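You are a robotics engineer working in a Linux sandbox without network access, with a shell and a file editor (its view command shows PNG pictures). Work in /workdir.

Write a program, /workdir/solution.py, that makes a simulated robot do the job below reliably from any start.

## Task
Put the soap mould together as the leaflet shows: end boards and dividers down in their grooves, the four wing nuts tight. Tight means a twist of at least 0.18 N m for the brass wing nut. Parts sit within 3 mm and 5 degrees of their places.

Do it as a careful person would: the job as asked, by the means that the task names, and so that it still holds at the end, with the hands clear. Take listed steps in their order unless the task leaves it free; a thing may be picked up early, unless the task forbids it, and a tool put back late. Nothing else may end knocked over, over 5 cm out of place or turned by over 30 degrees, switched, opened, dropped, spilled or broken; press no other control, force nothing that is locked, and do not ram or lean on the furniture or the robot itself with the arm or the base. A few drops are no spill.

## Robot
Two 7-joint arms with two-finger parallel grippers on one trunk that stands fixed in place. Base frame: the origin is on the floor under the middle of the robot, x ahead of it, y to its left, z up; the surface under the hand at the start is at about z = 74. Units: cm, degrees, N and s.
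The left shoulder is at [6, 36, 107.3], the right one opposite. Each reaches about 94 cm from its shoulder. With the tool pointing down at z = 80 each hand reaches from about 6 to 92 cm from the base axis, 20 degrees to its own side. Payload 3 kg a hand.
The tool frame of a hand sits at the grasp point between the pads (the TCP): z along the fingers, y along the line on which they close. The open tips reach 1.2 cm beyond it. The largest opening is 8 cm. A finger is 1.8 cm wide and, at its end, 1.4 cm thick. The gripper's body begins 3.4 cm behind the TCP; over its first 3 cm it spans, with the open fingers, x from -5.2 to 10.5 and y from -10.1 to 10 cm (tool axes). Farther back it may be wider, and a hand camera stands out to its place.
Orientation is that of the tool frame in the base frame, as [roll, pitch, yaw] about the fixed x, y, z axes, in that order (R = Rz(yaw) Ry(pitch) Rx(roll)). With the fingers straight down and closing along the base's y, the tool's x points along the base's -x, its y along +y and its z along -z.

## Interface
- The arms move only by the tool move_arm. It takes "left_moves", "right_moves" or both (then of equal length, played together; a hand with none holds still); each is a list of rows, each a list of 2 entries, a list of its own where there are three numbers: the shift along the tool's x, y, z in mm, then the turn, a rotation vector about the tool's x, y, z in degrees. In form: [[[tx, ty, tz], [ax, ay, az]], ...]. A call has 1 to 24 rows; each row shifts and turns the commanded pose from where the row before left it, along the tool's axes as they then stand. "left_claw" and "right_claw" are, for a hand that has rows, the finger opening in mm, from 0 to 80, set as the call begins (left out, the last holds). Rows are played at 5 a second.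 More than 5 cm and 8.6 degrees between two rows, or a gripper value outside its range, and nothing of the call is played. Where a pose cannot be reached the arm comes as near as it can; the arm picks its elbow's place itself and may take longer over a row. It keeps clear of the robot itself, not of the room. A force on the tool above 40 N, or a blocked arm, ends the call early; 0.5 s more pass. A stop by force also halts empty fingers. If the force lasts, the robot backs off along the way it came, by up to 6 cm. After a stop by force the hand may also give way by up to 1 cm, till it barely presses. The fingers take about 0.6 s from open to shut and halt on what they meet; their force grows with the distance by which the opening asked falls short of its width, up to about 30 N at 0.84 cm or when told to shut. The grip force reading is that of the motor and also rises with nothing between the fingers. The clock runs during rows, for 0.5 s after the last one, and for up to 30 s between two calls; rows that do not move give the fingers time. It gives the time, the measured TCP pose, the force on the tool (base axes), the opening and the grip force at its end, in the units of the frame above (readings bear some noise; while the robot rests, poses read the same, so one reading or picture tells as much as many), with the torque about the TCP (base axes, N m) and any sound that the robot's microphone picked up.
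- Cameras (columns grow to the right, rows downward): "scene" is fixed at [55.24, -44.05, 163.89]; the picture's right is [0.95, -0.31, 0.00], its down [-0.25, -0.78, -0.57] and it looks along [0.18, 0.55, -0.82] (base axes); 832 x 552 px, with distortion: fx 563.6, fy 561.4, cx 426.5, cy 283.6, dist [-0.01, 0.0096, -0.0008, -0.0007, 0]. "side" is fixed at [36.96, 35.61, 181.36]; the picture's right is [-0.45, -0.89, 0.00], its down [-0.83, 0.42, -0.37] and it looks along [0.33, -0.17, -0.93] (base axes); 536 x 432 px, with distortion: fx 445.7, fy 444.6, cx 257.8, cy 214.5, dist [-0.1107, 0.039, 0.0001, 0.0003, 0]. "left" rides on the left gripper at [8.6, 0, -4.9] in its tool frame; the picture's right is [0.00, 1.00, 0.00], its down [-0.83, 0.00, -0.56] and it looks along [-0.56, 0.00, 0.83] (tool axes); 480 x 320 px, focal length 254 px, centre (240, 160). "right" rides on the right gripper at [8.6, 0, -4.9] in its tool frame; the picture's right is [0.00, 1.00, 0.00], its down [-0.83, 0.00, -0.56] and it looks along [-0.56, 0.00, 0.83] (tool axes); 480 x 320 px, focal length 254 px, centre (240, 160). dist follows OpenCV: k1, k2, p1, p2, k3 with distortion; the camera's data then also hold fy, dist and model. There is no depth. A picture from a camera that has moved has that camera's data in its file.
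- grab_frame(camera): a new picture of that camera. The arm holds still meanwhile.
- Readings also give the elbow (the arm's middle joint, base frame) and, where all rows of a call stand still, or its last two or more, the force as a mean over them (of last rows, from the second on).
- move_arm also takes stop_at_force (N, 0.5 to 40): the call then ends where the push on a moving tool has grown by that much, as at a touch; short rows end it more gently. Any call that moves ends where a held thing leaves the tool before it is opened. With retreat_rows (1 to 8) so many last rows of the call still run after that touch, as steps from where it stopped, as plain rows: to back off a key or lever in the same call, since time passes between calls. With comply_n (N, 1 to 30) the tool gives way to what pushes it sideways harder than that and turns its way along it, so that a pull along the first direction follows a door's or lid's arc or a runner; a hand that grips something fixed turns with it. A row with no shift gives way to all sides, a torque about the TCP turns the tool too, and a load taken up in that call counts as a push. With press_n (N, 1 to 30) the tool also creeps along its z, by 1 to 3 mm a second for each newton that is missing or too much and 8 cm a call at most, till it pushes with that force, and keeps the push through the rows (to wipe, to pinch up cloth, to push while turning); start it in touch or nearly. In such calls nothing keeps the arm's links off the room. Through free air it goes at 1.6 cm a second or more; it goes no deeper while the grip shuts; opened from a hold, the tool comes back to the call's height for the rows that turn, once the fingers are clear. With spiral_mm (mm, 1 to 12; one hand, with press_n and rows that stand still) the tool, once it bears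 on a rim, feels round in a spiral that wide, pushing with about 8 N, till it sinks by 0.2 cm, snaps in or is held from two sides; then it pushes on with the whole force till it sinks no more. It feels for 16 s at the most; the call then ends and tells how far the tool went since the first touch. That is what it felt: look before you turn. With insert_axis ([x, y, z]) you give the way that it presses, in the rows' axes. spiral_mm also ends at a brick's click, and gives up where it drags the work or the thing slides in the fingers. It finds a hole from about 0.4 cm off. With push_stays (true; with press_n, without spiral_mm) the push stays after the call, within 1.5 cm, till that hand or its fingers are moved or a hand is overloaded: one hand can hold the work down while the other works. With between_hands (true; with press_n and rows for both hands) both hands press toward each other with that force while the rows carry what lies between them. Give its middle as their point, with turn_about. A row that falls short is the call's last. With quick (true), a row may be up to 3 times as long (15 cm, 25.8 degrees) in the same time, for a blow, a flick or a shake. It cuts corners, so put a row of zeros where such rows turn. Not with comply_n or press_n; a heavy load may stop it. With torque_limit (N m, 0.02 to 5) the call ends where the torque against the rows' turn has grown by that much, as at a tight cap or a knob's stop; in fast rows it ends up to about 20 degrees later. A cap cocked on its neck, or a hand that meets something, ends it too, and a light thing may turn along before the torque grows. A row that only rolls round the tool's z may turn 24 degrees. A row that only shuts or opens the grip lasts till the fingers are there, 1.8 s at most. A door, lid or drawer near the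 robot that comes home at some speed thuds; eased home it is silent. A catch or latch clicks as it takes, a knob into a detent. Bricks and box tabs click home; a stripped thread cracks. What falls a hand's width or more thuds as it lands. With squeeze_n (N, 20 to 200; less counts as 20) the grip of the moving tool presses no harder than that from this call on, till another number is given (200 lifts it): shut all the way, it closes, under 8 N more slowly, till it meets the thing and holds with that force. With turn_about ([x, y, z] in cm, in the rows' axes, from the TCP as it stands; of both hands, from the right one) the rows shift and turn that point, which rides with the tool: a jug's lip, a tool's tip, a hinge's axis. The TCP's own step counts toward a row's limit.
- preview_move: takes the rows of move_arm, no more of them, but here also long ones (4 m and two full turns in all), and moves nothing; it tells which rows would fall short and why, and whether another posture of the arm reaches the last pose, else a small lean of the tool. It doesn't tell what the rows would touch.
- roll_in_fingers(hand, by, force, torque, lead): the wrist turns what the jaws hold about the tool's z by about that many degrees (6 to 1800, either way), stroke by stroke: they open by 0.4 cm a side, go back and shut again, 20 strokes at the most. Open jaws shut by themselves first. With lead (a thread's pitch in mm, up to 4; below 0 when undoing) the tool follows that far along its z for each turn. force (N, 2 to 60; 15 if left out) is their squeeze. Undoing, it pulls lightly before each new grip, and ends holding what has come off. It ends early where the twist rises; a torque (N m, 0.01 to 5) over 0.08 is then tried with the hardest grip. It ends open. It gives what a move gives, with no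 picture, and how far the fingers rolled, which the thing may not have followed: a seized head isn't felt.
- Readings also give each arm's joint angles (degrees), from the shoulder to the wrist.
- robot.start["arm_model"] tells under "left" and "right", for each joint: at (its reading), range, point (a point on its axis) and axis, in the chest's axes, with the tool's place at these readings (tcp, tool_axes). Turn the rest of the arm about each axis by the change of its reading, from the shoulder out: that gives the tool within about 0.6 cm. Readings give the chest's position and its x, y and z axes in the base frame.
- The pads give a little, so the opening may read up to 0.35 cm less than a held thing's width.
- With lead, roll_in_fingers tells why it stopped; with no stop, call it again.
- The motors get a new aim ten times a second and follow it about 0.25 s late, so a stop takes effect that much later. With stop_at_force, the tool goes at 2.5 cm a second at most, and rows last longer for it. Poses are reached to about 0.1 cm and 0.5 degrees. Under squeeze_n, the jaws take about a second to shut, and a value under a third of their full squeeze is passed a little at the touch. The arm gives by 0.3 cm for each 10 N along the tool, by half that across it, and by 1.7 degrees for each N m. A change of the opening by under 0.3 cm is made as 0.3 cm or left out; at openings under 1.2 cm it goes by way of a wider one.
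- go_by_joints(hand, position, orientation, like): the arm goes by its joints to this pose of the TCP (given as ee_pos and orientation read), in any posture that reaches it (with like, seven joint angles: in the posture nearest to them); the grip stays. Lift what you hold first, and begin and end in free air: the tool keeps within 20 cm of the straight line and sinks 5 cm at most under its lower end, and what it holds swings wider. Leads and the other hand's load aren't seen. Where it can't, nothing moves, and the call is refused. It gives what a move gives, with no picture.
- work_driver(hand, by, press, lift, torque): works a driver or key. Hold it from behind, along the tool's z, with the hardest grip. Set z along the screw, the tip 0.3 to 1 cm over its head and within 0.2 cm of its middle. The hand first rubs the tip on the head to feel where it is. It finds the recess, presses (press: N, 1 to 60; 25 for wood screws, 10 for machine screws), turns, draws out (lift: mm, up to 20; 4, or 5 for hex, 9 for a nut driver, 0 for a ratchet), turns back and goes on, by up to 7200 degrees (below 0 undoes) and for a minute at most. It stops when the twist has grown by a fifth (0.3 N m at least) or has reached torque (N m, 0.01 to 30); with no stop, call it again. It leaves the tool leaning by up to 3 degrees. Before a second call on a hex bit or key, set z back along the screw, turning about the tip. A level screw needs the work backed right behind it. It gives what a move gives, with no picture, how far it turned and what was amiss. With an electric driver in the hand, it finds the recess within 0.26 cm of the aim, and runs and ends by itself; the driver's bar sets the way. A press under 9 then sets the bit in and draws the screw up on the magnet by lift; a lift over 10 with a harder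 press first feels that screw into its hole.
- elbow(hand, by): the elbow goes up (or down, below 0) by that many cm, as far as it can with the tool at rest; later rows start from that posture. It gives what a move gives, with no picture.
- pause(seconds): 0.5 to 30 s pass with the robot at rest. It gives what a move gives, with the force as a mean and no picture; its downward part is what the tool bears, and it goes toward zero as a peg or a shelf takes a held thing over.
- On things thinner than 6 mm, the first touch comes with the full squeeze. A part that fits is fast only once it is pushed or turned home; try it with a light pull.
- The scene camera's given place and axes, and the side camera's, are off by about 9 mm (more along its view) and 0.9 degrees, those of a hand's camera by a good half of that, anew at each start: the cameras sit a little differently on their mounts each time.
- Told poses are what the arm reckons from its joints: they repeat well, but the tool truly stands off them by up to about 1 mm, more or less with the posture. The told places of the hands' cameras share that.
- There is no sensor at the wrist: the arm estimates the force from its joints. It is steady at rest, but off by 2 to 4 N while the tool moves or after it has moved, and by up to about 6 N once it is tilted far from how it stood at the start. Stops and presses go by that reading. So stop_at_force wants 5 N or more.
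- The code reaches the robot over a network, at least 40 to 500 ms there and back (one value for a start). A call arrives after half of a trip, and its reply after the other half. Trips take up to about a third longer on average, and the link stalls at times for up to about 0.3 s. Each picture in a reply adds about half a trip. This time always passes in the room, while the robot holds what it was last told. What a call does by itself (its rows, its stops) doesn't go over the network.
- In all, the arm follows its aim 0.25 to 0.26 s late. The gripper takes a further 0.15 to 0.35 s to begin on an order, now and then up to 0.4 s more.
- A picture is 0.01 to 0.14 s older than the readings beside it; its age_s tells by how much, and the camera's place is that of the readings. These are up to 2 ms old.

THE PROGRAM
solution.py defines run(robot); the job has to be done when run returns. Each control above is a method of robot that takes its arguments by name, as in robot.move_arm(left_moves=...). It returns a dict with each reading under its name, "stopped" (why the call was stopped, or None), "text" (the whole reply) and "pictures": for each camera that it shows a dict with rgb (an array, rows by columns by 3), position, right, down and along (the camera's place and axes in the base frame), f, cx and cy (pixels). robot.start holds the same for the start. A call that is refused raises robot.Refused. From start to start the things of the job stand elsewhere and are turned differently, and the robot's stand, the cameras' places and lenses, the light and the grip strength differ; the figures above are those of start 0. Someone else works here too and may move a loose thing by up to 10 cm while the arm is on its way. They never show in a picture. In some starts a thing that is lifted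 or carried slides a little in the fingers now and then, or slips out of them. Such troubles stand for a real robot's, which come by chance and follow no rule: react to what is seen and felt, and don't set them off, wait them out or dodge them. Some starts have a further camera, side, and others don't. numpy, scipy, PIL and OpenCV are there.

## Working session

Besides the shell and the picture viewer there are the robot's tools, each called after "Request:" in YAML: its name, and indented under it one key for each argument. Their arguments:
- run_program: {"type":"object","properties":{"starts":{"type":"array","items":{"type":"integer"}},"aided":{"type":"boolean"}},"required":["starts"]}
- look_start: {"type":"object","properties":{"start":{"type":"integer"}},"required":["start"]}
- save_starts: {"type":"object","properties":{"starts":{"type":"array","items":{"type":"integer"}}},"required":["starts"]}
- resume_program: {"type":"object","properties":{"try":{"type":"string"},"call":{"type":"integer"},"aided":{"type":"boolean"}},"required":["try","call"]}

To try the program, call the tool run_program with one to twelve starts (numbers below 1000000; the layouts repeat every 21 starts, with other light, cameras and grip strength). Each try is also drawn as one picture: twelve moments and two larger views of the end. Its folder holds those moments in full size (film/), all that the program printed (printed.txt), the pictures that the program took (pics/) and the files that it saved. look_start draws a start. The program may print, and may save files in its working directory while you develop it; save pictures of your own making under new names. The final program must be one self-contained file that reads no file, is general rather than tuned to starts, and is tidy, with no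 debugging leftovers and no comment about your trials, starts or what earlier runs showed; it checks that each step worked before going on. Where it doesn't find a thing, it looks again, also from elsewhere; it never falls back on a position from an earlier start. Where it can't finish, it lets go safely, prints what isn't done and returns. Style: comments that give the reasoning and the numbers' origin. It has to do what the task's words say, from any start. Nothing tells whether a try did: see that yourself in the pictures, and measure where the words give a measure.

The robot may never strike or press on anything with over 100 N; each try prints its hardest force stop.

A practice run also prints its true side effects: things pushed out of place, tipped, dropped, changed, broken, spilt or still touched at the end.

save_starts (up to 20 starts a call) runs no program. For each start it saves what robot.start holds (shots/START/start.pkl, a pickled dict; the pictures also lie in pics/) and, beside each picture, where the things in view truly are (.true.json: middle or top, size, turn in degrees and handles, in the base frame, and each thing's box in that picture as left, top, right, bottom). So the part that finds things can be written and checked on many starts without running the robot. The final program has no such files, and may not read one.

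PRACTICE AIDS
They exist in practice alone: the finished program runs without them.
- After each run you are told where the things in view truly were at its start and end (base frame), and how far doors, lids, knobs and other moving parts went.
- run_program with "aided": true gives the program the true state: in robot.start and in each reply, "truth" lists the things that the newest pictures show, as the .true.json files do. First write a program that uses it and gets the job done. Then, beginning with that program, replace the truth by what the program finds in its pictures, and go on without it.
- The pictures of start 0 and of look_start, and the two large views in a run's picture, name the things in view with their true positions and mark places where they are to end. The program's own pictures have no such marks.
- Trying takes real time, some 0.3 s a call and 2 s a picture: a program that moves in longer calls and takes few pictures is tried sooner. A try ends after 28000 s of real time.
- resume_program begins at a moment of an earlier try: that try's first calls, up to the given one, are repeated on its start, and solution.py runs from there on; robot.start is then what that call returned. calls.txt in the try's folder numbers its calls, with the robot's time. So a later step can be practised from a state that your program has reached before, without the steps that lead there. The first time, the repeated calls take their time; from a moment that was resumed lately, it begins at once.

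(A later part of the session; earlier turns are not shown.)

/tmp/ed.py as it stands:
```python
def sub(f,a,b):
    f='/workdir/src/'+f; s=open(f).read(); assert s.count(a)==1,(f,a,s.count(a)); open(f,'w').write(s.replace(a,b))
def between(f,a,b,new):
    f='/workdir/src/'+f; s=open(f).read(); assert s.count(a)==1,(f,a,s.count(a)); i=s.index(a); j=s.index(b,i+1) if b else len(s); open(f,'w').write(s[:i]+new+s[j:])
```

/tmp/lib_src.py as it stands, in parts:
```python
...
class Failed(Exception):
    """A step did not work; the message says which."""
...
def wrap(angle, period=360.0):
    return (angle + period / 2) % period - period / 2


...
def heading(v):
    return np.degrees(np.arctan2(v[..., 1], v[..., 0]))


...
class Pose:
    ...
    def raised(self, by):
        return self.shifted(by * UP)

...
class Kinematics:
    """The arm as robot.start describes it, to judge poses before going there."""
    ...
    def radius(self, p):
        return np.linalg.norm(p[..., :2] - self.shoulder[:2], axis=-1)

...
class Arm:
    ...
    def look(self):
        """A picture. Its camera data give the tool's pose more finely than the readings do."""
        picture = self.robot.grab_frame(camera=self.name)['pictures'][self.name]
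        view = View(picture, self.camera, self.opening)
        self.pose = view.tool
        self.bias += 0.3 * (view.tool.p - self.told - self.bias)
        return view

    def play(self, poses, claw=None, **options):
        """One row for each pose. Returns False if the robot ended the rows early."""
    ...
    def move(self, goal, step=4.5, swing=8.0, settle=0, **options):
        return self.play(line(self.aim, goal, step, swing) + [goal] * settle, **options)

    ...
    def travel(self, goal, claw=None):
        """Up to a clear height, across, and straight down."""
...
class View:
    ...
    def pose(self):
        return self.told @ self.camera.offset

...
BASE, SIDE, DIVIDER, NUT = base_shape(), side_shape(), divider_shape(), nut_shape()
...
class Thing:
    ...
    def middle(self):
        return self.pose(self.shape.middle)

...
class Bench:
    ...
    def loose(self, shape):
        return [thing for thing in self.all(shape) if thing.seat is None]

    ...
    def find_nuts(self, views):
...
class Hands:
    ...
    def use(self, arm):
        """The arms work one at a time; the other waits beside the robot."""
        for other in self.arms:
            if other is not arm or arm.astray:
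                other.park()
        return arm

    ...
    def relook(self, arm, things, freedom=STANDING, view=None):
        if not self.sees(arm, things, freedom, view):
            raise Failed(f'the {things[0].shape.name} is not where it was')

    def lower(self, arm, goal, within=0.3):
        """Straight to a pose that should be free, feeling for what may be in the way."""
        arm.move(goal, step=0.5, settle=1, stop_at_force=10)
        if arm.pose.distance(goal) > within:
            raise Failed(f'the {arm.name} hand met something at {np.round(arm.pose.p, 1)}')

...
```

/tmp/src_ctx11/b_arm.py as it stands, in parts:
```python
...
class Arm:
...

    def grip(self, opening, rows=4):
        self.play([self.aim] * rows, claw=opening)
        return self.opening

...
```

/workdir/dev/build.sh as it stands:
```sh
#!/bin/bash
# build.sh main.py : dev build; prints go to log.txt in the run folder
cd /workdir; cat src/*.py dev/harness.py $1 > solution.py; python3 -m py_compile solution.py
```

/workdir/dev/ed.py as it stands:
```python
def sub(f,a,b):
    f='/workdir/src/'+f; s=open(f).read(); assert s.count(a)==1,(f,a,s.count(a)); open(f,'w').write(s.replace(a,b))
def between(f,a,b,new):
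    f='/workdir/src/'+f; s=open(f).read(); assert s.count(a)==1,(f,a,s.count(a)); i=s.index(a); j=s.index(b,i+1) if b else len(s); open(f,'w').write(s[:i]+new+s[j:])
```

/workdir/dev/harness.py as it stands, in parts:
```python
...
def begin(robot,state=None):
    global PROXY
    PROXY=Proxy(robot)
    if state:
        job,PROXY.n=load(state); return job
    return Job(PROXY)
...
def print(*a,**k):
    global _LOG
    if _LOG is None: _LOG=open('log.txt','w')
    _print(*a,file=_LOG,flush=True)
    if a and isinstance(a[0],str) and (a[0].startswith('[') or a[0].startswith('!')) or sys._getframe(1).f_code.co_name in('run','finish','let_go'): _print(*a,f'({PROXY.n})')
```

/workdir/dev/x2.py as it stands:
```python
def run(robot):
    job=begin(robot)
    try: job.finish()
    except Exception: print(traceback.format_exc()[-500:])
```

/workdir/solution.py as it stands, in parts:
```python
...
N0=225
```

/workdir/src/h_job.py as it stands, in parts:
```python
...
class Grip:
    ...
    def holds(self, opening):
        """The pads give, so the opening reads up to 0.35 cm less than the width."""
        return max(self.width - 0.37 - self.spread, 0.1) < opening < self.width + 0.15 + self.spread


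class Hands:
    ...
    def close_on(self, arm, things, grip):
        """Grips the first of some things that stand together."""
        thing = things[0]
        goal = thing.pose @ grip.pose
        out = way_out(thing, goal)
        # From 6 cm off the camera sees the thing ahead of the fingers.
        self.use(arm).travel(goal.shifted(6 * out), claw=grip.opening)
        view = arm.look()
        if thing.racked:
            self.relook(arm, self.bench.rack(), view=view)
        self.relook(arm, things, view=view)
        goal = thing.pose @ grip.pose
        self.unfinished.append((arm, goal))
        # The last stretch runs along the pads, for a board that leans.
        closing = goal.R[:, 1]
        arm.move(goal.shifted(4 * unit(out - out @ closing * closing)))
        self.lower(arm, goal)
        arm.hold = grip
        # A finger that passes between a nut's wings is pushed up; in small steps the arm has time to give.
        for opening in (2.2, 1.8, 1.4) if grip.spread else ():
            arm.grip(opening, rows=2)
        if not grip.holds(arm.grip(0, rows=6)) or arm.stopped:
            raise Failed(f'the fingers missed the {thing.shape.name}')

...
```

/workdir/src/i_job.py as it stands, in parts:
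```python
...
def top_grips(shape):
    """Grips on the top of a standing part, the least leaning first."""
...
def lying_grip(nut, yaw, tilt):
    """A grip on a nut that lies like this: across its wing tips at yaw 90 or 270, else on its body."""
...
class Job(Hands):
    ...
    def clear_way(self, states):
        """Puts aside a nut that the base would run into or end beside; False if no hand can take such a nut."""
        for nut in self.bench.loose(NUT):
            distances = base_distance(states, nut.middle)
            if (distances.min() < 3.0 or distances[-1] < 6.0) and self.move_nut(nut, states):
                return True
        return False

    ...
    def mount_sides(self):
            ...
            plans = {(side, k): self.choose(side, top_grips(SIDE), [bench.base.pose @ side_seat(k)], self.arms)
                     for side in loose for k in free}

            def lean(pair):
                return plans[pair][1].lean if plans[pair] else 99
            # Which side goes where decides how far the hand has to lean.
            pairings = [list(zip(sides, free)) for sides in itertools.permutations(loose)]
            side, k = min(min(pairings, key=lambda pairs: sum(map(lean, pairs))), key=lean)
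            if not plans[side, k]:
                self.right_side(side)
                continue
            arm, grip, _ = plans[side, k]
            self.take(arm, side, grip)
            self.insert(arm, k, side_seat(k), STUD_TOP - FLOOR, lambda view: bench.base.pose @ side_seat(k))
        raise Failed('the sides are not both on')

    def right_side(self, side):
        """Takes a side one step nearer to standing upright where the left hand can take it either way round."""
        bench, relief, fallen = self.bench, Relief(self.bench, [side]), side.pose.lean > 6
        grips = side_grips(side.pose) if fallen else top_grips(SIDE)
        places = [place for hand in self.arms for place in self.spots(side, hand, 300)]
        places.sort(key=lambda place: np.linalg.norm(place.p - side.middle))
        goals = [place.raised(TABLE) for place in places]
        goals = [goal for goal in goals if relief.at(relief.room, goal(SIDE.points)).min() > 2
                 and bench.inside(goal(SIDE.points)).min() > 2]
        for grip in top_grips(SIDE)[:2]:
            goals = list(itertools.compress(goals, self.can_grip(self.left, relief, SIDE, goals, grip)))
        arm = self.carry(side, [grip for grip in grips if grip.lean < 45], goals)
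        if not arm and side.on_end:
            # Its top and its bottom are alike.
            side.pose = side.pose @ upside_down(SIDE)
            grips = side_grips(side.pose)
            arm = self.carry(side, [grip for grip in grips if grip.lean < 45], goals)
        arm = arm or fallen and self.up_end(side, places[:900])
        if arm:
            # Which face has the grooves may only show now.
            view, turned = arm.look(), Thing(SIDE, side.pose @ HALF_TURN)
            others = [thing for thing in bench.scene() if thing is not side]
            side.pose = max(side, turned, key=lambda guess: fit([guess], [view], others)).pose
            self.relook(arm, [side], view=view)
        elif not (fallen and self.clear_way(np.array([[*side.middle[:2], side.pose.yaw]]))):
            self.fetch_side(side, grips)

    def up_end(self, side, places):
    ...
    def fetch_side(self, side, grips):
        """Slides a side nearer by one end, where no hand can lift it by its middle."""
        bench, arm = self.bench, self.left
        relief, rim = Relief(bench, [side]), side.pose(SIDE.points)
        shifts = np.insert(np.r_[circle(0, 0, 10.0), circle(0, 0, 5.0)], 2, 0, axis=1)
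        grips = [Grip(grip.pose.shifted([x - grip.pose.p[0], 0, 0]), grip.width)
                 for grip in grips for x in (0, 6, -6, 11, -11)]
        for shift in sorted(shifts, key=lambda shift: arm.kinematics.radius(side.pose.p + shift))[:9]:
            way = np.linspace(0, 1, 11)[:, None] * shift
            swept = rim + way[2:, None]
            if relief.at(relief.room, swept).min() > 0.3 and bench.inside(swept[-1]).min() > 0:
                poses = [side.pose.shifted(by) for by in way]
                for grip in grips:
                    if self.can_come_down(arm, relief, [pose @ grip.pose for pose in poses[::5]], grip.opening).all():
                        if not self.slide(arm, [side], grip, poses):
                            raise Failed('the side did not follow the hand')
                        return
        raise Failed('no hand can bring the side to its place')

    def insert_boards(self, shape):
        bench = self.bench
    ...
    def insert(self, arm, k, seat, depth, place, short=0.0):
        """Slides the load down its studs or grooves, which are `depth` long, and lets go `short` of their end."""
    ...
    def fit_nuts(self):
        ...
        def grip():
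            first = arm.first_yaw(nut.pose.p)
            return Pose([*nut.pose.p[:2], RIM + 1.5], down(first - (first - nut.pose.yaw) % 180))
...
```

Request:
resume_program:
  try: "runs/050_start1012"
  call: 225

```text
start 1012: the program ran to its end; ended at 1108 s after 459 calls; force stops 0; side effects: none; picture: runs/061_start1012/film.png
truly, at the start (base frame, cm): mould base middle [75.2, 5.7, 77.8], turned 15.0 degrees; mould side middle [70.1, 41.3, 76.6], turned 2.0 degrees; mould side middle [72.4, 46.7, 76.6], turned -2.0 degrees; end board middle [78.9, -10.4, 77.4], turned -115.0 degrees; mould divider middle [77.2, -14.0, 78.3], turned -115.0 degrees; mould divider middle [75.5, -17.7, 78.3], turned -115.0 degrees; mould divider middle [73.8, -21.3, 78.3], turned -115.0 degrees; mould divider middle [72.1, -24.9, 78.3], turned -115.0 degrees; end board middle [70.5, -28.6, 77.4], turned -115.0 degrees; brass wing nut middle [86.0, 31.4, 74.6], turned 131.0 degrees; brass wing nut middle [68.5, 55.3, 74.6], turned -14.0 degrees; brass wing nut middle [64.0, 28.3, 74.6], turned -29.0 degrees; brass wing nut middle [75.2, 22.8, 74.6], turned 120.0 degrees; slotted block middle [74.7, -19.5, 75.2], turned -115.0 degrees
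truly, at the end (base frame, cm): mould base middle [62.1, 3.8, 77.8], turned 78.0 degrees; mould side middle [57.5, 4.8, 78.4], turned -102.0 degrees; mould side middle [66.8, 2.8, 78.4], turned 78.0 degrees; end board middle [64.3, 13.9, 78.4], turned -101.0 degrees; mould divider middle [63.4, 9.6, 79.3], turned -102.0 degrees; mould divider middle [62.6, 5.8, 79.3], turned -102.0 degrees; mould divider middle [61.8, 1.8, 79.3], turned -102.0 degrees; mould divider middle [60.9, -2.0, 79.3], turned -102.0 degrees; end board middle [60.1, -6.3, 78.4], turned -102.0 degrees; brass wing nut middle [86.0, 31.4, 74.6], turned 131.0 degrees; brass wing nut middle [74.8, 51.3, 74.7], turned 141.0 degrees; brass wing nut middle [64.0, 28.3, 74.6], turned -29.0 degrees; brass wing nut middle [75.2, 22.8, 74.6], turned 120.0 degrees
! yaw 0 tilt 0 lean0 114 open 0.96 0.96 moved 0.21 turned 1 lean 114 n 4 (256)
! yaw 0 tilt -10 lean0 114 open 0.96 0.96 moved 0.34 turned 1 lean 114 n 4 (273)
! yaw 0 tilt -20 lean0 114 open 0.91 0.91 moved 0.05 turned -3 lean 114 n 4 (292)
! yaw 20 tilt -20 lean0 114 open 0.93 0.93 moved 0.20 turned 18 lean 114 n 4 (311)
! yaw -20 tilt 10 lean0 114 open 0.94 0.94 moved 0.44 turned -20 lean 95 n 4 (328)
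! yaw 180 tilt 10 lean0 95 open 0.91 0.91 moved 0.39 turned -2 lean 95 n 4 (347)
! yaw 200 tilt 0 lean0 95 open 0.96 0.96 moved 0.46 turned 19 lean 114 n 4 (365)
! yaw 0 tilt 30 lean0 114 open 0.91 0.91 moved 0.05 turned 0 lean 114 n 4 (399)
! 5 50 .Failed: the left arm did not get to [71.5 49.5 82.4]: None
 (402)
! yaw -5 tilt 45 lean0 114 open 0.9 0.9 moved 0.09 turned -8 lean 114 n 4 (425)
! yaw 10 tilt 40 lean0 114 open 0.9 0.9 moved 0.10 turned 8 lean 114 n 4 (444)
! yaw -12 tilt 35 lean0 114 open 0.91 0.91 moved 0.13 turned -14 lean 114 n 4 (463)
! yaw 185 tilt 45 lean0 114 open 0.91 0.91 moved 0.14 turned 6 lean 114 n 4 (497)
! yaw 170 tilt 40 lean0 114 open 0.9 0.9 moved 0.43 turned -7 lean 95 n 4 (516)
! yaw 20 tilt 30 lean0 95 open 0.98 0.98 moved 3.31 turned 18 lean 95 n 4 (536)
! -20 40 .Failed: the left arm did not get to [72.3 47.1 81.6]: None
 (538)
! 15 45 .Failed: the left arm did not get to [72.4 47.2 81.6]: None
 (544)
! 30 40 th>.Failed: the left hand met something at [72.  47.1 76.2]
 (553)
! -35 45 .Failed: the left arm did not get to [72.4 47.1 81.6]: None
 (559)
! yaw 45 tilt 30 lean0 95 open 3.01 3.01 moved 0.29 turned 2 lean 114 n 4 (582)
! yaw -60 tilt 45 lean0 114 open 1.2 1.2 moved 1.03 turned -21 lean 95 n 4 (616)
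! yaw 70 tilt 0 lean0 95 open 3.55 3.55 moved 0.16 turned 0 lean 95 n 4 (634)
! yaw -70 tilt 40 lean0 95 open 3.33 3.31 moved 0.44 turned -2 lean 114 n 4 (653)
! 80 45 .name}')
<run_path>.Failed: the fingers missed the wing nut
 (679)
```

```bash
cd /workdir; python3 - <<'E'
import sys; sys.path.insert(0,'/workdir/dev')
from ed import *
between('i_job.py',"        ways = [(yaw + flip, tilt) for yaw in (90, 0, 20","    def fit_nuts(self):",'''        ways = [(yaw, tilt) for yaw in (90, 0, 20, -20) for tilt in (0, 10, -10, 20, -20, 30, 40, 45)]
        ways += [(45, 30), (-45, 30)] + [(yaw, tilt) for yaw in (70, -70) for tilt in (0, 15, 30)]
        ways = [(yaw + flip, tilt) for yaw, tilt in ways for flip in (0, 180)]
        # The hand gets farthest when it leans by 45 degrees straight away from its shoulder.
        far = [(heading(nut.middle - arm.kinematics.shoulder) + 180 + yaw - nut.pose.yaw, tilt)
               for tilt in (35, 40, 45, 50) for yaw in (0, 10, -10) for arm in self.arms]
        # Pads that nearly face the wing tips would slide off them.
        ways += [(yaw, tilt) for yaw, tilt in far if abs(wrap(yaw, 180)) < 72]
        return [lying_grip(nut.pose, yaw, tilt) for yaw, tilt in ways]

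''')
E
cat dev/t_nuts.py
```

```text
from lib import *
arms=[FakeArm('left'),FakeArm('right')]; ims=[]
class J(Job):
    def __init__(s,b): s.bench=b; s.arms=s.left,s.right=arms; s.tight=set(); s.tried=[]; s.log=[]; b.find_nuts=s.refind
    def refind(s,v,e): s.bench.things.append(s.new)
    def slide(s,arm,things,grip,poses): place_together(things,poses[-1]); s.log.append('slide'+str(tuple(int(x) for x in s.bench.state)).replace(' ','')); return True
    def take(s,arm,t,g): s.t=t; s.g=g; t.racked=False
    def insert(s,arm,k,seat,*a): s.t.seat=k; s.t.pose=s.bench.base.pose@seat
    def put_down(s,arm,goal):
        arm.look=lambda:None; t=s.t; q,st=arm.kinematics.solve([t.pose@s.g.pose])
        s.log.append(f"{arm.name[0]}{t.middle[:2].round().astype(int)}:t{np.linalg.norm((t.pose@s.g.pose).tool_lean):.0f},w{s.g.width},s{st[0]:.1f}"+('^' if goal.lean<60 else ''))
        s.new=Thing(NUT,standing(*goal.p[:2],goal.yaw) if goal.lean<60 else goal)
    def start_thread(s,arm,k): s.t.seat=k; s.t.pose=s.bench.base.pose@nut_seats(k)[0]; s.tight.add(k); s.log.append(arm.name[0].upper())
for s in map(int,sys.argv[1:]) if sys.argv[1:] else range(21):
    j=J(true_bench(s)); t0=time.time()
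    try: j.work()
    except Failed as e: j.log.append('FAILED '+str(e)); ims.append(draw(j.bench,[],4)); pickle.dump([(t.shape.name,t.pose.p,t.pose.R) for t in j.bench.things],open(f'/tmp/stuck_{s}.pkl','wb'))
    print(s,round(time.time()-t0),' '.join(j.log),flush=True)
if ims: Image.fromarray(np.vstack(ims)).save('/tmp/s.png')
```

```bash
cd /workdir; sed -i 's/s.tried=\[\]/s.unfinished=[]/; s/def refind(s,v,e)/def refind(s,v)/' dev/t_nuts.py; cd dev; (timeout 560 python3 t_nuts.py 0 1 2 3 4 5 6 7 8 9 10 > /tmp/n1.txt 2>&1 &  timeout 560 python3 t_nuts.py 11 12 13 14 15 16 17 18 19 20 > /tmp/n2.txt 2>&1; wait); cat /tmp/n1.txt /tmp/n2.txt | sed 's/:t34,w3.8,s[0-9.]*^/^/g'
```

```text
0 34 slide(59,9,-88) l[83 40]:t0,w3.8,s69.3 l[78 16]^ L l[77 34]:t0,w3.8,s62.7 l[78 16]^ L l[67 55]^ L slide(70,37,-12) l[91 13]:t45,w2.0,s71.3 l[62 58]^ L
1 6 r[79 -4]:t10,w2.0,s70.1 r[ 68 -24]^ L l[77  6]:t0,w2.0,s69.5 l[64 30]^ L l[77 34]^ L l[72 48]^ L
2 6 slide(61,4,89) l[79 30]^ L l[78  1]:t10,w3.8,s68.2 l[60 32]^ L l[73 33]:t0,w3.8,s59.8 l[74 30]^ L l[71 65]:t0,w3.8,s63.3 l[74 30]^ L
3 39 slide(74,-3,15) l[69 10]:t0,w2.0,s60.5 slide(64,4,-88) l[64 42]^ L l[89 15]:t30,w2.0,s70.6 l[76 30]^ L l[78 12]:t0,w2.0,s68.6 l[76 30]^ L slide(66,-3,-92) l[92 27]:t35,w2.0,s70.1 l[76 30]^ l[78 22]:t0,w3.8,s65.4^ slide(66,11,-92) L
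4 8 slide(61,3,91) l[86 31]:t10,w3.8,s70.3 l[72 30]^ L l[75 23]:t0,w3.8,s62.9 l[72 30]^ L l[69 55]:t0,w3.8,s57.5 l[72 30]^ L l[64 28]:t0,w3.8,s50.9 l[72 30]^ L
5 12 l[61 22]^ l[68 25]:t0,w3.8,s55.5 slide(63,3,89) L l[80 30]^ L l[88 18]:t30,w2.0,s68.7 l[76 30]^ L l[75 23]:t20,w3.8,s70.3 l[76 30]^ L
6 9 slide(79,10,0) slide(63,4,88) l[82 62]:t10,w3.8,s70.5 l[80 28]^ L l[77 -5]:t10,w2.0,s71.2 l[64 32]^ L l[73 26]:t10,w3.8,s63.6 l[76 30]^ L l[69 46]:t0,w3.8,s55.5 l[76 30]^ L
7 31 l[71 26]:t10,w3.8,s58.4 slide(62,4,92) l[62 34]^ L l[87 27]:t10,w3.8,s70.3 l[64 32]^ L l[77 28]^ L slide(71,-4,168) l[90 14]:t40,w2.0,s71.3 l[64 34]^ l[66 16]:t0,w3.8,s55.6^ slide(68,6,-120) L
8 13 l[77 35]:t0,w2.0,s63.1 slide(85,16,100) slide(81,20,106) l[62 17]:t0,w3.8,s51.5 l[66 23]:t0,w2.0,s53.5 l[68  6]:t10,w3.8,s61.1 slide(61,4,90) l[72 42]^ L l[60 34]^ L l[62 42]^ L l[77 51]:t0,w3.8,s65.1 l[76 28]^ L
9 12 l[84 23]:t10,w3.8,s68.7 slide(75,9,-172) l[61 22]:t0,w2.0,s49.8 l[68 -5]:t0,w3.8,s66.6 l[ 62 -12]^ slide(61,4,-92) L l[66 54]^ L l[60 50]^ L l[71 49]^ L
10 10 slide(61,3,-92) l[91 25]:t35,w2.0,s71.0 l[72 30]^ L l[84 33]:t0,w3.8,s69.8 l[80 24]^ L l[76 40]:t0,w3.8,s62.9 l[72 30]^ L l[61 26]:t0,w3.8,s48.9 l[72 30]^ L
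11 29 l[59  5]:t0,w2.0,s53.6 slide(61,3,-89) l[60 30]^ L l[89 23]:t20,w2.0,s70.3 l[60 30]^ L l[76 22]:t0,w3.8,s62.9 l[60 30]^ L slide(62,22,-85) r[87 -5]:t40,w2.0,s71.4 r[ 60 -24]^ L
12 10 l[72 18]:t0,w2.0,s60.8 slide(61,9,98) l[76 32]^ L l[83 29]:t0,w3.8,s69.4 l[78 26]^ L l[83 20]:t10,w3.8,s69.2 l[78 26]^ L l[77 19]:t0,w3.8,s65.1 l[78 26]^ L
13 29 l[64 21]^ l[70 10]^ slide(61,3,89) L L l[79 29]:t0,w3.8,s66.0 l[70 30]^ L slide(61,-21,89) l[89  7]:t40,w3.8,s71.0 l[70 30]^ l[62  6]:t0,w3.8,s56.0^ slide(61,3,89) L
14 7 slide(61,4,-91) l[90 32]:t20,w2.0,s70.2 l[74 30]^ L l[85 27]:t10,w3.8,s68.5 l[74 30]^ L l[80 20]^ L l[66 25]^ L
15 6 slide(61,4,-91) l[90 29]^ L l[77 22]:t0,w2.0,s64.6 l[80 24]^ L l[71 28]:t0,w3.8,s58.3 l[74 30]^ L l[64 36]^ L
16 9 l[62 17]:t0,w3.8,s51.8 slide(61,7,-89) l[80 32]^ L l[85 16]:t10,w3.8,s70.5 l[72 34]^ L l[82 48]:t0,w3.8,s68.9 l[72 34]^ L l[79 24]:t0,w3.8,s66.8 l[72 34]^ L
17 59 l[59 -1]:t0,w3.8,s57.1 r[63 18]^ slide(61,3,-89) l[74 42]^ L slide(61,-2,-89) l[60 28]:t0,w3.8,s46.6^ slide(61,3,-89) L slide(61,21,-89) r[87 -6]:t35,w2.0,s70.4 r[ 78 -44]^ L slide(61,34,-89) l[86  4]^ L
Traceback (most recent call last):
  File "/workdir/dev/t_nuts.py", line 16, in <module>
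    try: j.work()
         ~~~~~~^^
  File "/tmp/lib_src.py", line 1791, in work
    self.mount_sides()
    ~~~~~~~~~~~~~~~~^^
  File "/tmp/lib_src.py", line 1919, in mount_sides
    self.right_side(side)
    ~~~~~~~~~~~~~~~^^^^^^
  File "/tmp/lib_src.py", line 1948, in right_side
    side.pose = max(side, turned, key=lambda guess: fit([guess], [view], others)).pose
                ~~~^^^^^^^^^^^^^^^^^^^^^^^^^^^^^^^^^^^^^^^^^^^^^^^^^^^^^^^^^^^^^^
  File "/tmp/lib_src.py", line 1948, in <lambda>
    side.pose = max(side, turned, key=lambda guess: fit([guess], [view], others)).pose
                                                    ~~~^^^^^^^^^^^^^^^^^^^^^^^^^
  File "/tmp/lib_src.py", line 931, in fit
    index, offset, growth = edge_offsets(view, thing, scene, reach)
                            ~~~~~~~~~~~~^^^^^^^^^^^^^^^^^^^^^^^^^^^
  File "/tmp/lib_src.py", line 859, in edge_offsets
    camera, pose = view.pose, thing.seen_from(view)
                   ^^^^^^^^^
AttributeError: 'NoneType' object has no attribute 'pose'
```

```bash
cd /workdir; python3 - <<'E'
import sys; sys.path.insert(0,'/workdir/dev')
from ed import *
sub('i_job.py',"""            if not plans[side, k]:
                self.right_side(side)
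                continue
""","""            if not plans[side, k]:
                far = self.left.kinematics.radius(side.middle) > Kinematics.UPRIGHT_REACH
                if not (far and self.fetch_side(side, top_grips(SIDE))):
                    self.right_side(side)
                continue
""")
sub('i_job.py',"""        elif not (fallen and self.clear_way(np.array([[*side.middle[:2], side.pose.yaw]]))):
            self.fetch_side(side, grips)
""","""        elif not (self.clear_way(np.array([[*side.middle[:2], side.pose.yaw]])) or self.fetch_side(side, grips)):
            raise Failed('no hand can bring the side to its place')
""")
sub('i_job.py',"""                        return
        raise Failed('no hand can bring the side to its place')
""","""                        return True
        return False
""")
sub('i_job.py','"""Slides a side nearer by one end, where no hand can lift it by its middle."""','"""Slides a side nearer, if need be by one end; False if the hand cannot."""')
E
cd dev; timeout 560 python3 t_nuts.py 18 19 20 2>&1 | sed 's/:t34,w3.8,s[0-9.]*^/^/g'
```

```text
18 10 l[72 21]:t30,w2.0,s63.1 slide(61,3,-92) slide(61,3,-92) l[70 32]^ L l[82 37]:t0,w2.0,s68.4 l[78 26]^ L l[66 27]^ L l[57 42]:t0,w3.8,s43.3 l[78 26]^ L
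19 6 l[90 51]:t40,w2.0,s70.3 l[64 34]^ L l[84  3]:t30,w2.0,s69.1 l[64 34]^ L l[81 20]^ L l[71 47]:t0,w3.8,s57.6 l[74 32]^ L
20 10 slide(61,3,86) l[88 25]:t20,w2.0,s69.6 l[70 30]^ L l[88  8]:t30,w2.0,s71.1 l[70 30]^ L l[84 17]:t10,w2.0,s69.1 l[70 30]^ L l[80 28]:t0,w3.8,s66.6 l[70 30]^ L
```

```bash
cd /workdir; dev/build.sh dev/x2.py
```

```text
(no output)
```

Request:
run_program:
  starts: [1019,1020]

```text
start 1019: the program ran to its end; ended at 1618 s after 804 calls; force stops 1, the hardest at 40 N; side effects: none; picture: runs/062_start1019/film.png
truly, at the start (base frame, cm): mould base middle [75.0, 1.0, 77.8], turned -90.0 degrees; mould side middle [75.6, 30.9, 76.6], turned 3.0 degrees; mould side middle [72.4, 44.6, 76.6], turned 179.0 degrees; end board middle [80.5, -19.3, 77.4], turned -81.0 degrees; mould divider middle [81.1, -23.3, 78.3], turned -81.0 degrees; mould divider middle [81.8, -27.2, 78.3], turned -81.0 degrees; mould divider middle [82.4, -31.2, 78.3], turned -81.0 degrees; mould divider middle [83.0, -35.1, 78.3], turned -81.0 degrees; end board middle [83.6, -39.1, 77.4], turned -81.0 degrees; brass wing nut middle [75.5, 22.0, 74.6], turned -40.0 degrees; brass wing nut middle [89.0, 22.6, 74.6], turned 174.0 degrees; brass wing nut middle [87.4, -5.0, 74.6], turned -9.0 degrees; brass wing nut middle [58.8, 5.3, 74.6], turned -176.0 degrees; slotted block middle [82.1, -29.2, 75.2], turned -81.0 degrees
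truly, at the end (base frame, cm): mould base middle [61.6, 22.0, 77.8], turned -88.0 degrees; mould side middle [56.8, 21.9, 78.4], turned -89.0 degrees; mould side middle [66.2, 22.2, 78.4], turned 92.0 degrees; end board middle [61.3, 32.3, 78.4], turned -88.0 degrees; mould divider middle [61.3, 28.1, 79.3], turned -89.0 degrees; mould divider middle [61.4, 24.0, 79.3], turned -89.0 degrees; mould divider middle [61.6, 20.1, 79.3], turned -88.0 degrees; mould divider middle [61.6, 16.1, 79.3], turned -88.0 degrees; end board middle [61.9, 11.8, 78.4], turned -88.0 degrees; brass wing nut middle [66.6, 9.4, 82.0], turned 57.0 degrees; brass wing nut middle [56.5, 34.7, 82.0], turned -96.0 degrees; brass wing nut middle [57.2, 9.1, 82.0], turned -106.0 degrees; brass wing nut middle [65.9, 34.9, 82.0], turned -91.0 degrees; slotted block middle [82.1, -29.2, 75.2], turned -81.0 degrees
Looking again: the fingers missed the wing nut. (72)
Looking again: the left arm did not get to [60.   6.7 97. ]: stopped in row 11 (left hand): the held thing left the tool; the commanded pose is now the measured one. (545)
The mould is together. (804)

start 1020: the program ran to its end; ended at 1381 s after 745 calls; force stops 2, the hardest at 40 N; side effects: none; picture: runs/062_start1020/film.png
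truly, at the start (base frame, cm): mould base middle [77.4, 4.0, 77.8], turned -166.0 degrees; mould side middle [74.5, 37.7, 76.6], turned -5.0 degrees; mould side middle [69.4, 52.3, 76.6], turned 41.0 degrees; end board middle [66.2, -11.4, 77.4], turned -86.0 degrees; mould divider middle [66.5, -15.4, 78.3], turned -86.0 degrees; mould divider middle [66.8, -19.4, 78.3], turned -86.0 degrees; mould divider middle [67.1, -23.3, 78.3], turned -86.0 degrees; mould divider middle [67.4, -27.3, 78.3], turned -86.0 degrees; end board middle [67.7, -31.3, 77.4], turned -86.0 degrees; brass wing nut middle [77.2, 18.7, 74.6], turned -78.0 degrees; brass wing nut middle [71.9, 18.2, 74.6], turned -64.0 degrees; brass wing nut middle [82.9, 20.5, 74.6], turned 139.0 degrees; brass wing nut middle [83.3, 29.1, 74.6], turned -79.0 degrees; slotted block middle [66.9, -21.4, 75.2], turned -86.0 degrees
truly, at the end (base frame, cm): mould base middle [61.7, 7.7, 77.8], turned 94.0 degrees; mould side middle [66.5, 8.0, 78.4], turned 94.0 degrees; mould side middle [57.1, 7.3, 78.4], turned -86.0 degrees; end board middle [62.5, -2.5, 78.4], turned 94.0 degrees; mould divider middle [62.1, 1.7, 79.3], turned 94.0 degrees; mould divider middle [61.9, 5.7, 79.3], turned 94.0 degrees; mould divider middle [61.6, 9.7, 79.3], turned 94.0 degrees; mould divider middle [61.4, 13.7, 79.3], turned 94.0 degrees; end board middle [60.9, 18.0, 78.4], turned 94.0 degrees; brass wing nut middle [67.4, -4.8, 82.0], turned -119.0 degrees; brass wing nut middle [65.5, 20.8, 82.0], turned -97.0 degrees; brass wing nut middle [56.1, 20.1, 82.0], turned 81.0 degrees; brass wing nut middle [58.0, -5.4, 82.0], turned -114.0 degrees; slotted block middle [66.9, -21.4, 75.2], turned -86.0 degrees
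Looking again: the fingers missed the wing nut. (75)
The mould is together. (745)
```

```bash
cd /workdir; for r in 062_start1019 062_start1020; do grep -n -B9 -A3 "STOP.*40\|STOP.*force on" runs/$r/log.txt | grep -v "^--" | cut -c1-220 | head -48; echo; done
```

```text
76-== move_nut 64 t=108.2 ['wing nut']
77-== take 64 t=108.2 ['left', 'wing nut']
78-65 t115.3 l travel<close_on n16 p[58.75  4.89 82.11] e[-0.05  0.03 -0.02] F[-0.4  0.7  0.1] Tz0.05 o3.3 q[38,32,-7,113,7,35,31]
79-    fit wing nut  share 0.99 [58.75  4.42 75.  ] r[65.98  1.95  3.  ] d[-0.1   0.01 -0.02] [-0.    0.   -1.89]
80-67 t116.7 l move<close_on n1 p[58.68  4.93 80.17] e[-0.04  0.06  0.06] F[0.  0.9 0.3] Tz-0.08 o3.3 q[38,35,-8,113,8,33,28]
81-68 t119.2 l move<lower n9 p[58.71  4.86 76.15] e[-0.01 -0.01  0.04] F[ 0.6 -0.8  0.7] Tz-0.06 o3.3 q[38,40,-7,111,9,29,28]
82-69 t120.5 l grip<close_on n2 p[58.7   4.87 76.13] e[-0.03 -0.    0.02] F[ 0.6 -0.5  0.9] Tz-0.06 o2.2 q[38,40,-7,111,9,29,28]
83-70 t121.6 l grip<close_on n2 p[58.7   4.87 76.13] e[-0.03 -0.    0.02] F[ 0.7 -0.5  0.6] Tz-0.06 o1.79 q[38,40,-7,111,9,29,28]
84-71 t123.2 l grip<close_on n2 p[58.7   4.87 76.13] e[-0.03 -0.    0.02] F[ 0.5 -0.7  0.5] Tz-0.06 o1.4 q[38,40,-7,111,9,29,28]
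85:72 t124.4 l grip<close_on n6 p[58.69  4.96 76.18] e[-0.04  0.09  0.07] F[ 0.7 -0.4  0.1] Tz0.09 o0.95 q[38,40,-7,111,9,29,28] STOP stopped in row 1 (left hand): the force on the tool passed its limit a
86-Looking again: the fingers missed the wing nut.
87-== let_go 72 t=124.4 []
88-74 t126.6 l grip<let_go n4 p[58.68  4.91 76.16] e[-0.01 -0.01  0.03] F[ 0.6 -0.4  0.1] Tz0.09 o3.35 q[38,40,-7,111,9,29,28]

82-== move_nut 67 t=99.8 ['wing nut']
83-== take 67 t=99.8 ['left', 'wing nut']
84-68 t106.5 l travel<close_on n17 p[72.45 18.44 82.08] e[ 0.05 -0.01 -0.05] F[-0.9 -0.3  0.5] Tz-0.13 o3.29 q[13,43,2,94,-2,44,-47]
85-    fit wing nut  share 0.93 [72.8  18.64 75.  ] r[ 40.31  66.39 102.24] d[-0.02 -0.01 -0.01] [ 0. -0.  1.]
86-70 t107.5 l move<close_on n1 p[72.41 18.36 80.2 ] e[ 0.02 -0.07  0.08] F[-1.7 -0.1  1.4] Tz-0.22 o3.29 q[13,45,2,94,-2,42,-46]
87-71 t110.0 l move<lower n10 p[72.36 18.39 76.09] e[-0.03 -0.04 -0.03] F[ 0.  -0.7  1.9] Tz0.08 o3.29 q[13,50,2,92,-3,39,-46]
88-72 t111.4 l grip<close_on n2 p[72.36 18.39 76.1 ] e[-0.03 -0.04 -0.02] F[-0.2 -0.6  2. ] Tz0.08 o2.18 q[13,50,2,92,-3,39,-46]
89-73 t112.9 l grip<close_on n2 p[72.36 18.39 76.1 ] e[-0.03 -0.04 -0.02] F[-0.1 -0.6  2. ] Tz0.08 o1.81 q[13,50,2,92,-3,39,-46]
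90-74 t113.8 l grip<close_on n2 p[72.36 18.39 76.1 ] e[-0.03 -0.04 -0.02] F[-0.3 -0.7  2. ] Tz0.08 o1.41 q[13,50,2,92,-3,39,-46]
91:75 t114.8 l grip<close_on n6 p[72.39 18.41 76.2 ] e[-0.   -0.02  0.08] F[-0.7  0.3  2.7] Tz-0.12 o0.93 q[13,49,2,92,-3,39,-46] STOP stopped in row 1 (left hand): the force on the tool passed its limit a
92-Looking again: the fingers missed the wing nut.
93-== let_go 75 t=114.8 []
94-77 t116.4 l grip<let_go n4 p[72.39 18.41 76.08] e[ 0.01 -0.02 -0.1 ] F[-0.1 -0.7 -0.2] Tz-0.1 o3.4 q[13,50,2,92,-3,39,-46]
660-    fit wing nut held share 0.82 [-0.01 -0.04  1.79] r[-0.07 -0.12 90.04] d[ 0.   -0.04  0.  ] [0.03 0.   0.04]
661-    fit base+9  share 0.69 [61.69  7.84 74.05] r[  0.     0.   -86.47] d[ 0.02 -0.    0.01] [0.   0.   0.07]
662-    line_up [0.03 0.19 2.21]
663-432 t718.9 l move<line_up n2 p[56.19 20.31 83.82] e[-0.01  0.01 -0.05] F[0.  1.6 0.3] Tz-0.2 o3.7 q[55,24,-35,131,27,32,90]
664-    fit wing nut held share 0.90 [ 0.13 -0.04  1.7 ] r[-0.72 -0.81 90.02] d[ 0.05  0.   -0.02] [ 0.05 -0.13 -0.01]
665-    slid wing nut [0.05 0.   0.02] [ 0.05  0.   -0.02] [ 0.05 -0.13 -0.01]
666-    fit wing nut held share 0.88 [-0.01 -0.04  1.79] r[-0.06 -0.13 90.02] d[ 0.   -0.04  0.  ] [0.05 0.   0.02]
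667-    fit base+9  share 0.59 [61.69  7.85 74.05] r[  0.     0.   -86.59] d[ 0.    0.02 -0.01] [ 0.    0.   -0.12]
668-    line_up [0.03 0.03 0.03]
669:434 t720.4 l move<start_thread n6 p[56.11 20.32 83.54] e[-0.1   0.03  0.32] F[ 3.2 -0.4  0.1] Tz-0.08 o3.7 q[54,24,-35,131,27,32,90] STOP stopped in row 4 (left hand): the force on the tool passed its limit a
670-437 t729.3 l screw<start_thread n38 p[56.2  20.38 83.38] e[-0.    0.15 -0.06] F[ 2.7  3.7 -2.7] Tz-0.08 o3.7 q[-3,21,19,132,-14,29,-180]
671-    sank 0.11827003096173883
672-439 t730.1 l move<start_thread n1 p[56.2  20.38 83.38] e[ 0.    0.15 -0.  ] F[2.2 4.2 0.1] Tz-0.07 o3.7 q[-3,21,19,132,-14,29,-180]
```

```bash
cd /workdir; ls runs/062_start1019/state*; cat > dev/x9.py <<'E'
def run(robot):
    job=begin(robot,'/workdir/runs/062_start1019/state_%d.pkl'%N0); b=job.bench; arm=job.left
    nut=min(b.loose(NUT),key=lambda t:np.linalg.norm(t.middle[:2]-[58,5]))
    for mode in [0,1,2,3]*5:
        try:
            g=lying_grip(nut.pose,180,0); lean0=nut.pose.lean
            goal=nut.pose@g.pose; job.use(arm).travel(goal.raised(6),claw=g.opening); job.relook(arm,[nut]); goal=nut.pose@g.pose
            arm.move(goal.raised(3)); job.lower(arm,goal); st=[]
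            if mode in(0,1):
                for o in (2.2,1.8,1.4): arm.grip(o,rows=2); st.append(bool(arm.stopped))
            if mode in(1,2):
                arm.play([arm.aim]*7,claw=0,squeeze_n=20); st.append(bool(arm.stopped)); o1=arm.opening; f1=PROXY.lastmove['left_finger_force']
                arm.play([arm.aim]*2,claw=0,squeeze_n=200); st.append(bool(arm.stopped))
            else: arm.grip(0,rows=6); st.append(bool(arm.stopped)); o1=f1=0
            o=arm.opening; f=PROXY.lastmove['left_finger_force']; top=arm.aim; p0=nut.pose
            arm.grip(g.opening); arm.move(arm.aim.raised(7),step=2)
            b.things.remove(nut); b.find_nuts([arm.look()]); nut=b.things[-1]
            print(f'! mode {mode} lean0 {lean0:.0f} open {o1} {o} force {f1} {f} stops {st} moved {np.linalg.norm(nut.pose.p-p0.p):.2f} lean {nut.pose.lean:.0f}')
        except Exception:
            print('!',traceback.format_exc()[-160:]); break
E
N=$(ls runs/062_start1019/state* | sed 's/.*state_//; s/.pkl//' | sort -n | head -1); echo "N0=$N" >> dev/x9.py; echo $N; dev/build.sh dev/x9.py
```

```text
runs/062_start1019/state_115.pkl
runs/062_start1019/state_165.pkl
runs/062_start1019/state_209.pkl
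runs/062_start1019/state_292.pkl
runs/062_start1019/state_43.pkl
runs/062_start1019/state_548.pkl
runs/062_start1019/state_587.pkl
runs/062_start1019/state_76.pkl
runs/062_start1019/state_764.pkl
43
```

Request:
resume_program:
  try: "runs/062_start1019"
  call: 43

```text
start 1019: the program ran to its end; ended at 366 s after 200 calls; force stops 1, the hardest at 40 N; side effects: none; picture: runs/063_start1019/film.png
truly, at the start (base frame, cm): mould base middle [75.0, 1.0, 77.8], turned -90.0 degrees; mould side middle [75.6, 30.9, 76.6], turned 3.0 degrees; mould side middle [72.4, 44.6, 76.6], turned 179.0 degrees; end board middle [80.5, -19.3, 77.4], turned -81.0 degrees; mould divider middle [81.1, -23.3, 78.3], turned -81.0 degrees; mould divider middle [81.8, -27.2, 78.3], turned -81.0 degrees; mould divider middle [82.4, -31.2, 78.3], turned -81.0 degrees; mould divider middle [83.0, -35.1, 78.3], turned -81.0 degrees; end board middle [83.6, -39.1, 77.4], turned -81.0 degrees; brass wing nut middle [75.5, 22.0, 74.6], turned -40.0 degrees; brass wing nut middle [89.0, 22.6, 74.6], turned 174.0 degrees; brass wing nut middle [87.4, -5.0, 74.6], turned -9.0 degrees; brass wing nut middle [58.8, 5.3, 74.6], turned -176.0 degrees; slotted block middle [82.1, -29.2, 75.2], turned -81.0 degrees
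truly, at the end (base frame, cm): mould base middle [75.0, 1.0, 77.8], turned -90.0 degrees; mould side middle [75.6, 30.9, 76.6], turned 3.0 degrees; mould side middle [72.4, 44.6, 76.6], turned 179.0 degrees; end board middle [80.5, -19.3, 77.4], turned -81.0 degrees; mould divider middle [81.1, -23.3, 78.3], turned -81.0 degrees; mould divider middle [81.8, -27.2, 78.3], turned -81.0 degrees; mould divider middle [82.4, -31.2, 78.3], turned -81.0 degrees; mould divider middle [83.0, -35.1, 78.3], turned -81.0 degrees; end board middle [83.6, -39.1, 77.4], turned -81.0 degrees; brass wing nut middle [75.5, 22.0, 74.6], turned -40.0 degrees; brass wing nut middle [89.0, 22.6, 74.6], turned 174.0 degrees; brass wing nut middle [87.4, -5.0, 74.6], turned -9.0 degrees; brass wing nut middle [58.4, 9.2, 74.6], turned -179.0 degrees; slotted block middle [82.1, -29.2, 75.2], turned -81.0 degrees
! mode 0 lean0 114 open 0 0.96 force 0 26.7 stops [False, False, False, True] moved 0.24 lean 114 (54)
! mode 1 lean0 114 open 0.97 0.95 force 15.6 26.4 stops [False, False, False, False, False] moved 0.29 lean 114 (66)
! mode 2 lean0 114 open 0.97 0.95 force 16.8 27.2 stops [False, False] moved 0.21 lean 114 (75)
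! mode 3 lean0 114 open 0 0.94 force 0 26.8 stops [False] moved 0.12 lean 114 (83)
! mode 0 lean0 114 open 0 0.95 force 0 27.2 stops [False, False, False, False] moved 0.22 lean 114 (94)
! mode 1 lean0 114 open 0.97 0.95 force 17.3 26.7 stops [False, False, False, False, False] moved 0.19 lean 114 (106)
! mode 2 lean0 114 open 0.97 0.95 force 16.8 27.0 stops [False, False] moved 0.21 lean 114 (115)
! mode 3 lean0 114 open 0 0.95 force 0 27.3 stops [False] moved 0.14 lean 114 (123)
! mode 0 lean0 114 open 0 0.94 force 0 27.2 stops [False, False, False, False] moved 0.16 lean 114 (134)
! mode 1 lean0 114 open 0.97 0.95 force 17.2 27.1 stops [False, False, False, False, False] moved 0.27 lean 114 (146)
! mode 2 lean0 114 open 0.97 0.95 force 17.0 26.8 stops [False, False] moved 0.21 lean 114 (155)
! mode 3 lean0 114 open 0 0.95 force 0 26.4 stops [False] moved 0.13 lean 114 (163)
! mode 0 lean0 114 open 0 0.96 force 0 26.4 stops [False, False, False, False] moved 0.24 lean 114 (174)
! mode 1 lean0 114 open 0.97 0.95 force 17.0 26.3 stops [False, False, False, False, False] moved 0.22 lean 114 (186)
! mode 2 lean0 114 open 0.97 0.95 force 16.6 26.9 stops [False, False] moved 0.19 lean 114 (195)
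! mode 3 lean0 114 open 0 0.94 force 0 27.2 stops [False] moved 0.21 lean 114 (203)
! mode 0 lean0 114 open 0 0.95 force 0 27.2 stops [False, False, False, False] moved 0.14 lean 114 (214)
! mode 1 lean0 114 open 0.97 0.95 force 16.8 26.7 stops [False, False, False, False, False] moved 0.19 lean 114 (226)
! mode 2 lean0 114 open 0.97 0.95 force 17.2 26.4 stops [False, False] moved 0.24 lean 114 (235)
! mode 3 lean0 114 open 0 0.95 force 0 26.9 stops [False] moved 0.10 lean 114 (243)
```

```bash
cd /workdir; python3 - <<'E'
import sys; sys.path.insert(0,'/workdir/dev')
from ed import *
between('h_job.py',"        # A finger that passes between a nut's wings is pushed up","            raise Failed(f'the fingers missed","""        # The pads turn a lying nut square, which presses it on the table; a soft grip leaves the arm time to give.
        if grip.spread:
            arm.grip(0, rows=7, squeeze_n=20)
        if not grip.holds(arm.grip(0, rows=6, squeeze_n=200)) or arm.stopped:
""")
sub('b_arm.py',"""    def grip(self, opening, rows=4):
        self.play([self.aim] * rows, claw=opening)
""","""    def grip(self, opening, rows=4, **options):
        self.play([self.aim] * rows, claw=opening, **options)
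""")
E
dev/build.sh dev/x2.py; dev/lg 062_start1019 535 548
```

```text
535 t1010.4 l m<line_up n2 p[66.07 -9.78 83.98] e[0.05 0.05 0.03] F[-0.7 0.4 0.5] Tz-0.09 o3.73
 fit wing nut held share 1.00 [0.06 -0. 1.77] r[-0.38 -0.29 90.04] d[0.03 0.01 -0.01] [-0.06 0.62 0.03]
 slid wing nut [0.04 0.01 0.02] [0.02 0.01 -0.01] [-0.06 0.62 0.03]
 fit wing nut held share 1.00 [-0.02 -0.01 1.84] r[-0. 0.06 90.05] d[-0. -0.01 -0.] [-0.04 -0. 0.05]
 fit base+10 share 0.69 [61.31 2.97 74.11] r[0. 0. 90.28] d[0.03 0. -0.] [0. 0. -0.]
 line_up [0.03 0.05 0.01]
537 t1012.8 l m<start_thread n6 p[66.04 -9.84 83.44] e[0.02 -0.01 0.15] F[-0.7 0.5 3.5] Tz-0.07 o3.73
540 t1022.1 l screw<start_thread n38 p[66.04 -9.83 83.3] e[-0.02 0.03 0.12] F[-1.6 -0.4 2.8] Tz-0.03 o3.73
 sank 0.05606920091967993
543 t1032.4 l t<over_mould n43 p[66.04 -10.01 86.36] e[-0.02 -0.18 0.22] F[2.6 -4.5 -3.1] Tz0.07 o3.72
 fit base+10 share 0.16 [61.02 2.87 74.17] r[0. 0. 91.77] d[-0.28 -0.1 0.06] [0. 0. 1.49]
== find_mould 544 t=1032.4 ['left']
545 t1035.7 l t<find_mould n20 p[62.78 -0.74 91.87] e[2.78 -7.48 -5.13] F[-0.4 -0.8 0.5] Tz0.07 o1.53 STOP row 11 (left hand): the held thing left the tool; the comma
Looking again: the left arm did not get to [60. 6.7 97.]: row 11 (left hand): the held thing left the tool; the commanded pose is now the measured one.
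== let_go 545 t=1035.7 []
547 t1038.1 l grip<let_go n4 p[62.78 -0.71 91.89] e[-0. -0.01 -0.03] F[-0.5 -1. 0.7] Tz0.02 o4.78
== survey 548 t=1038.1 [0]
```

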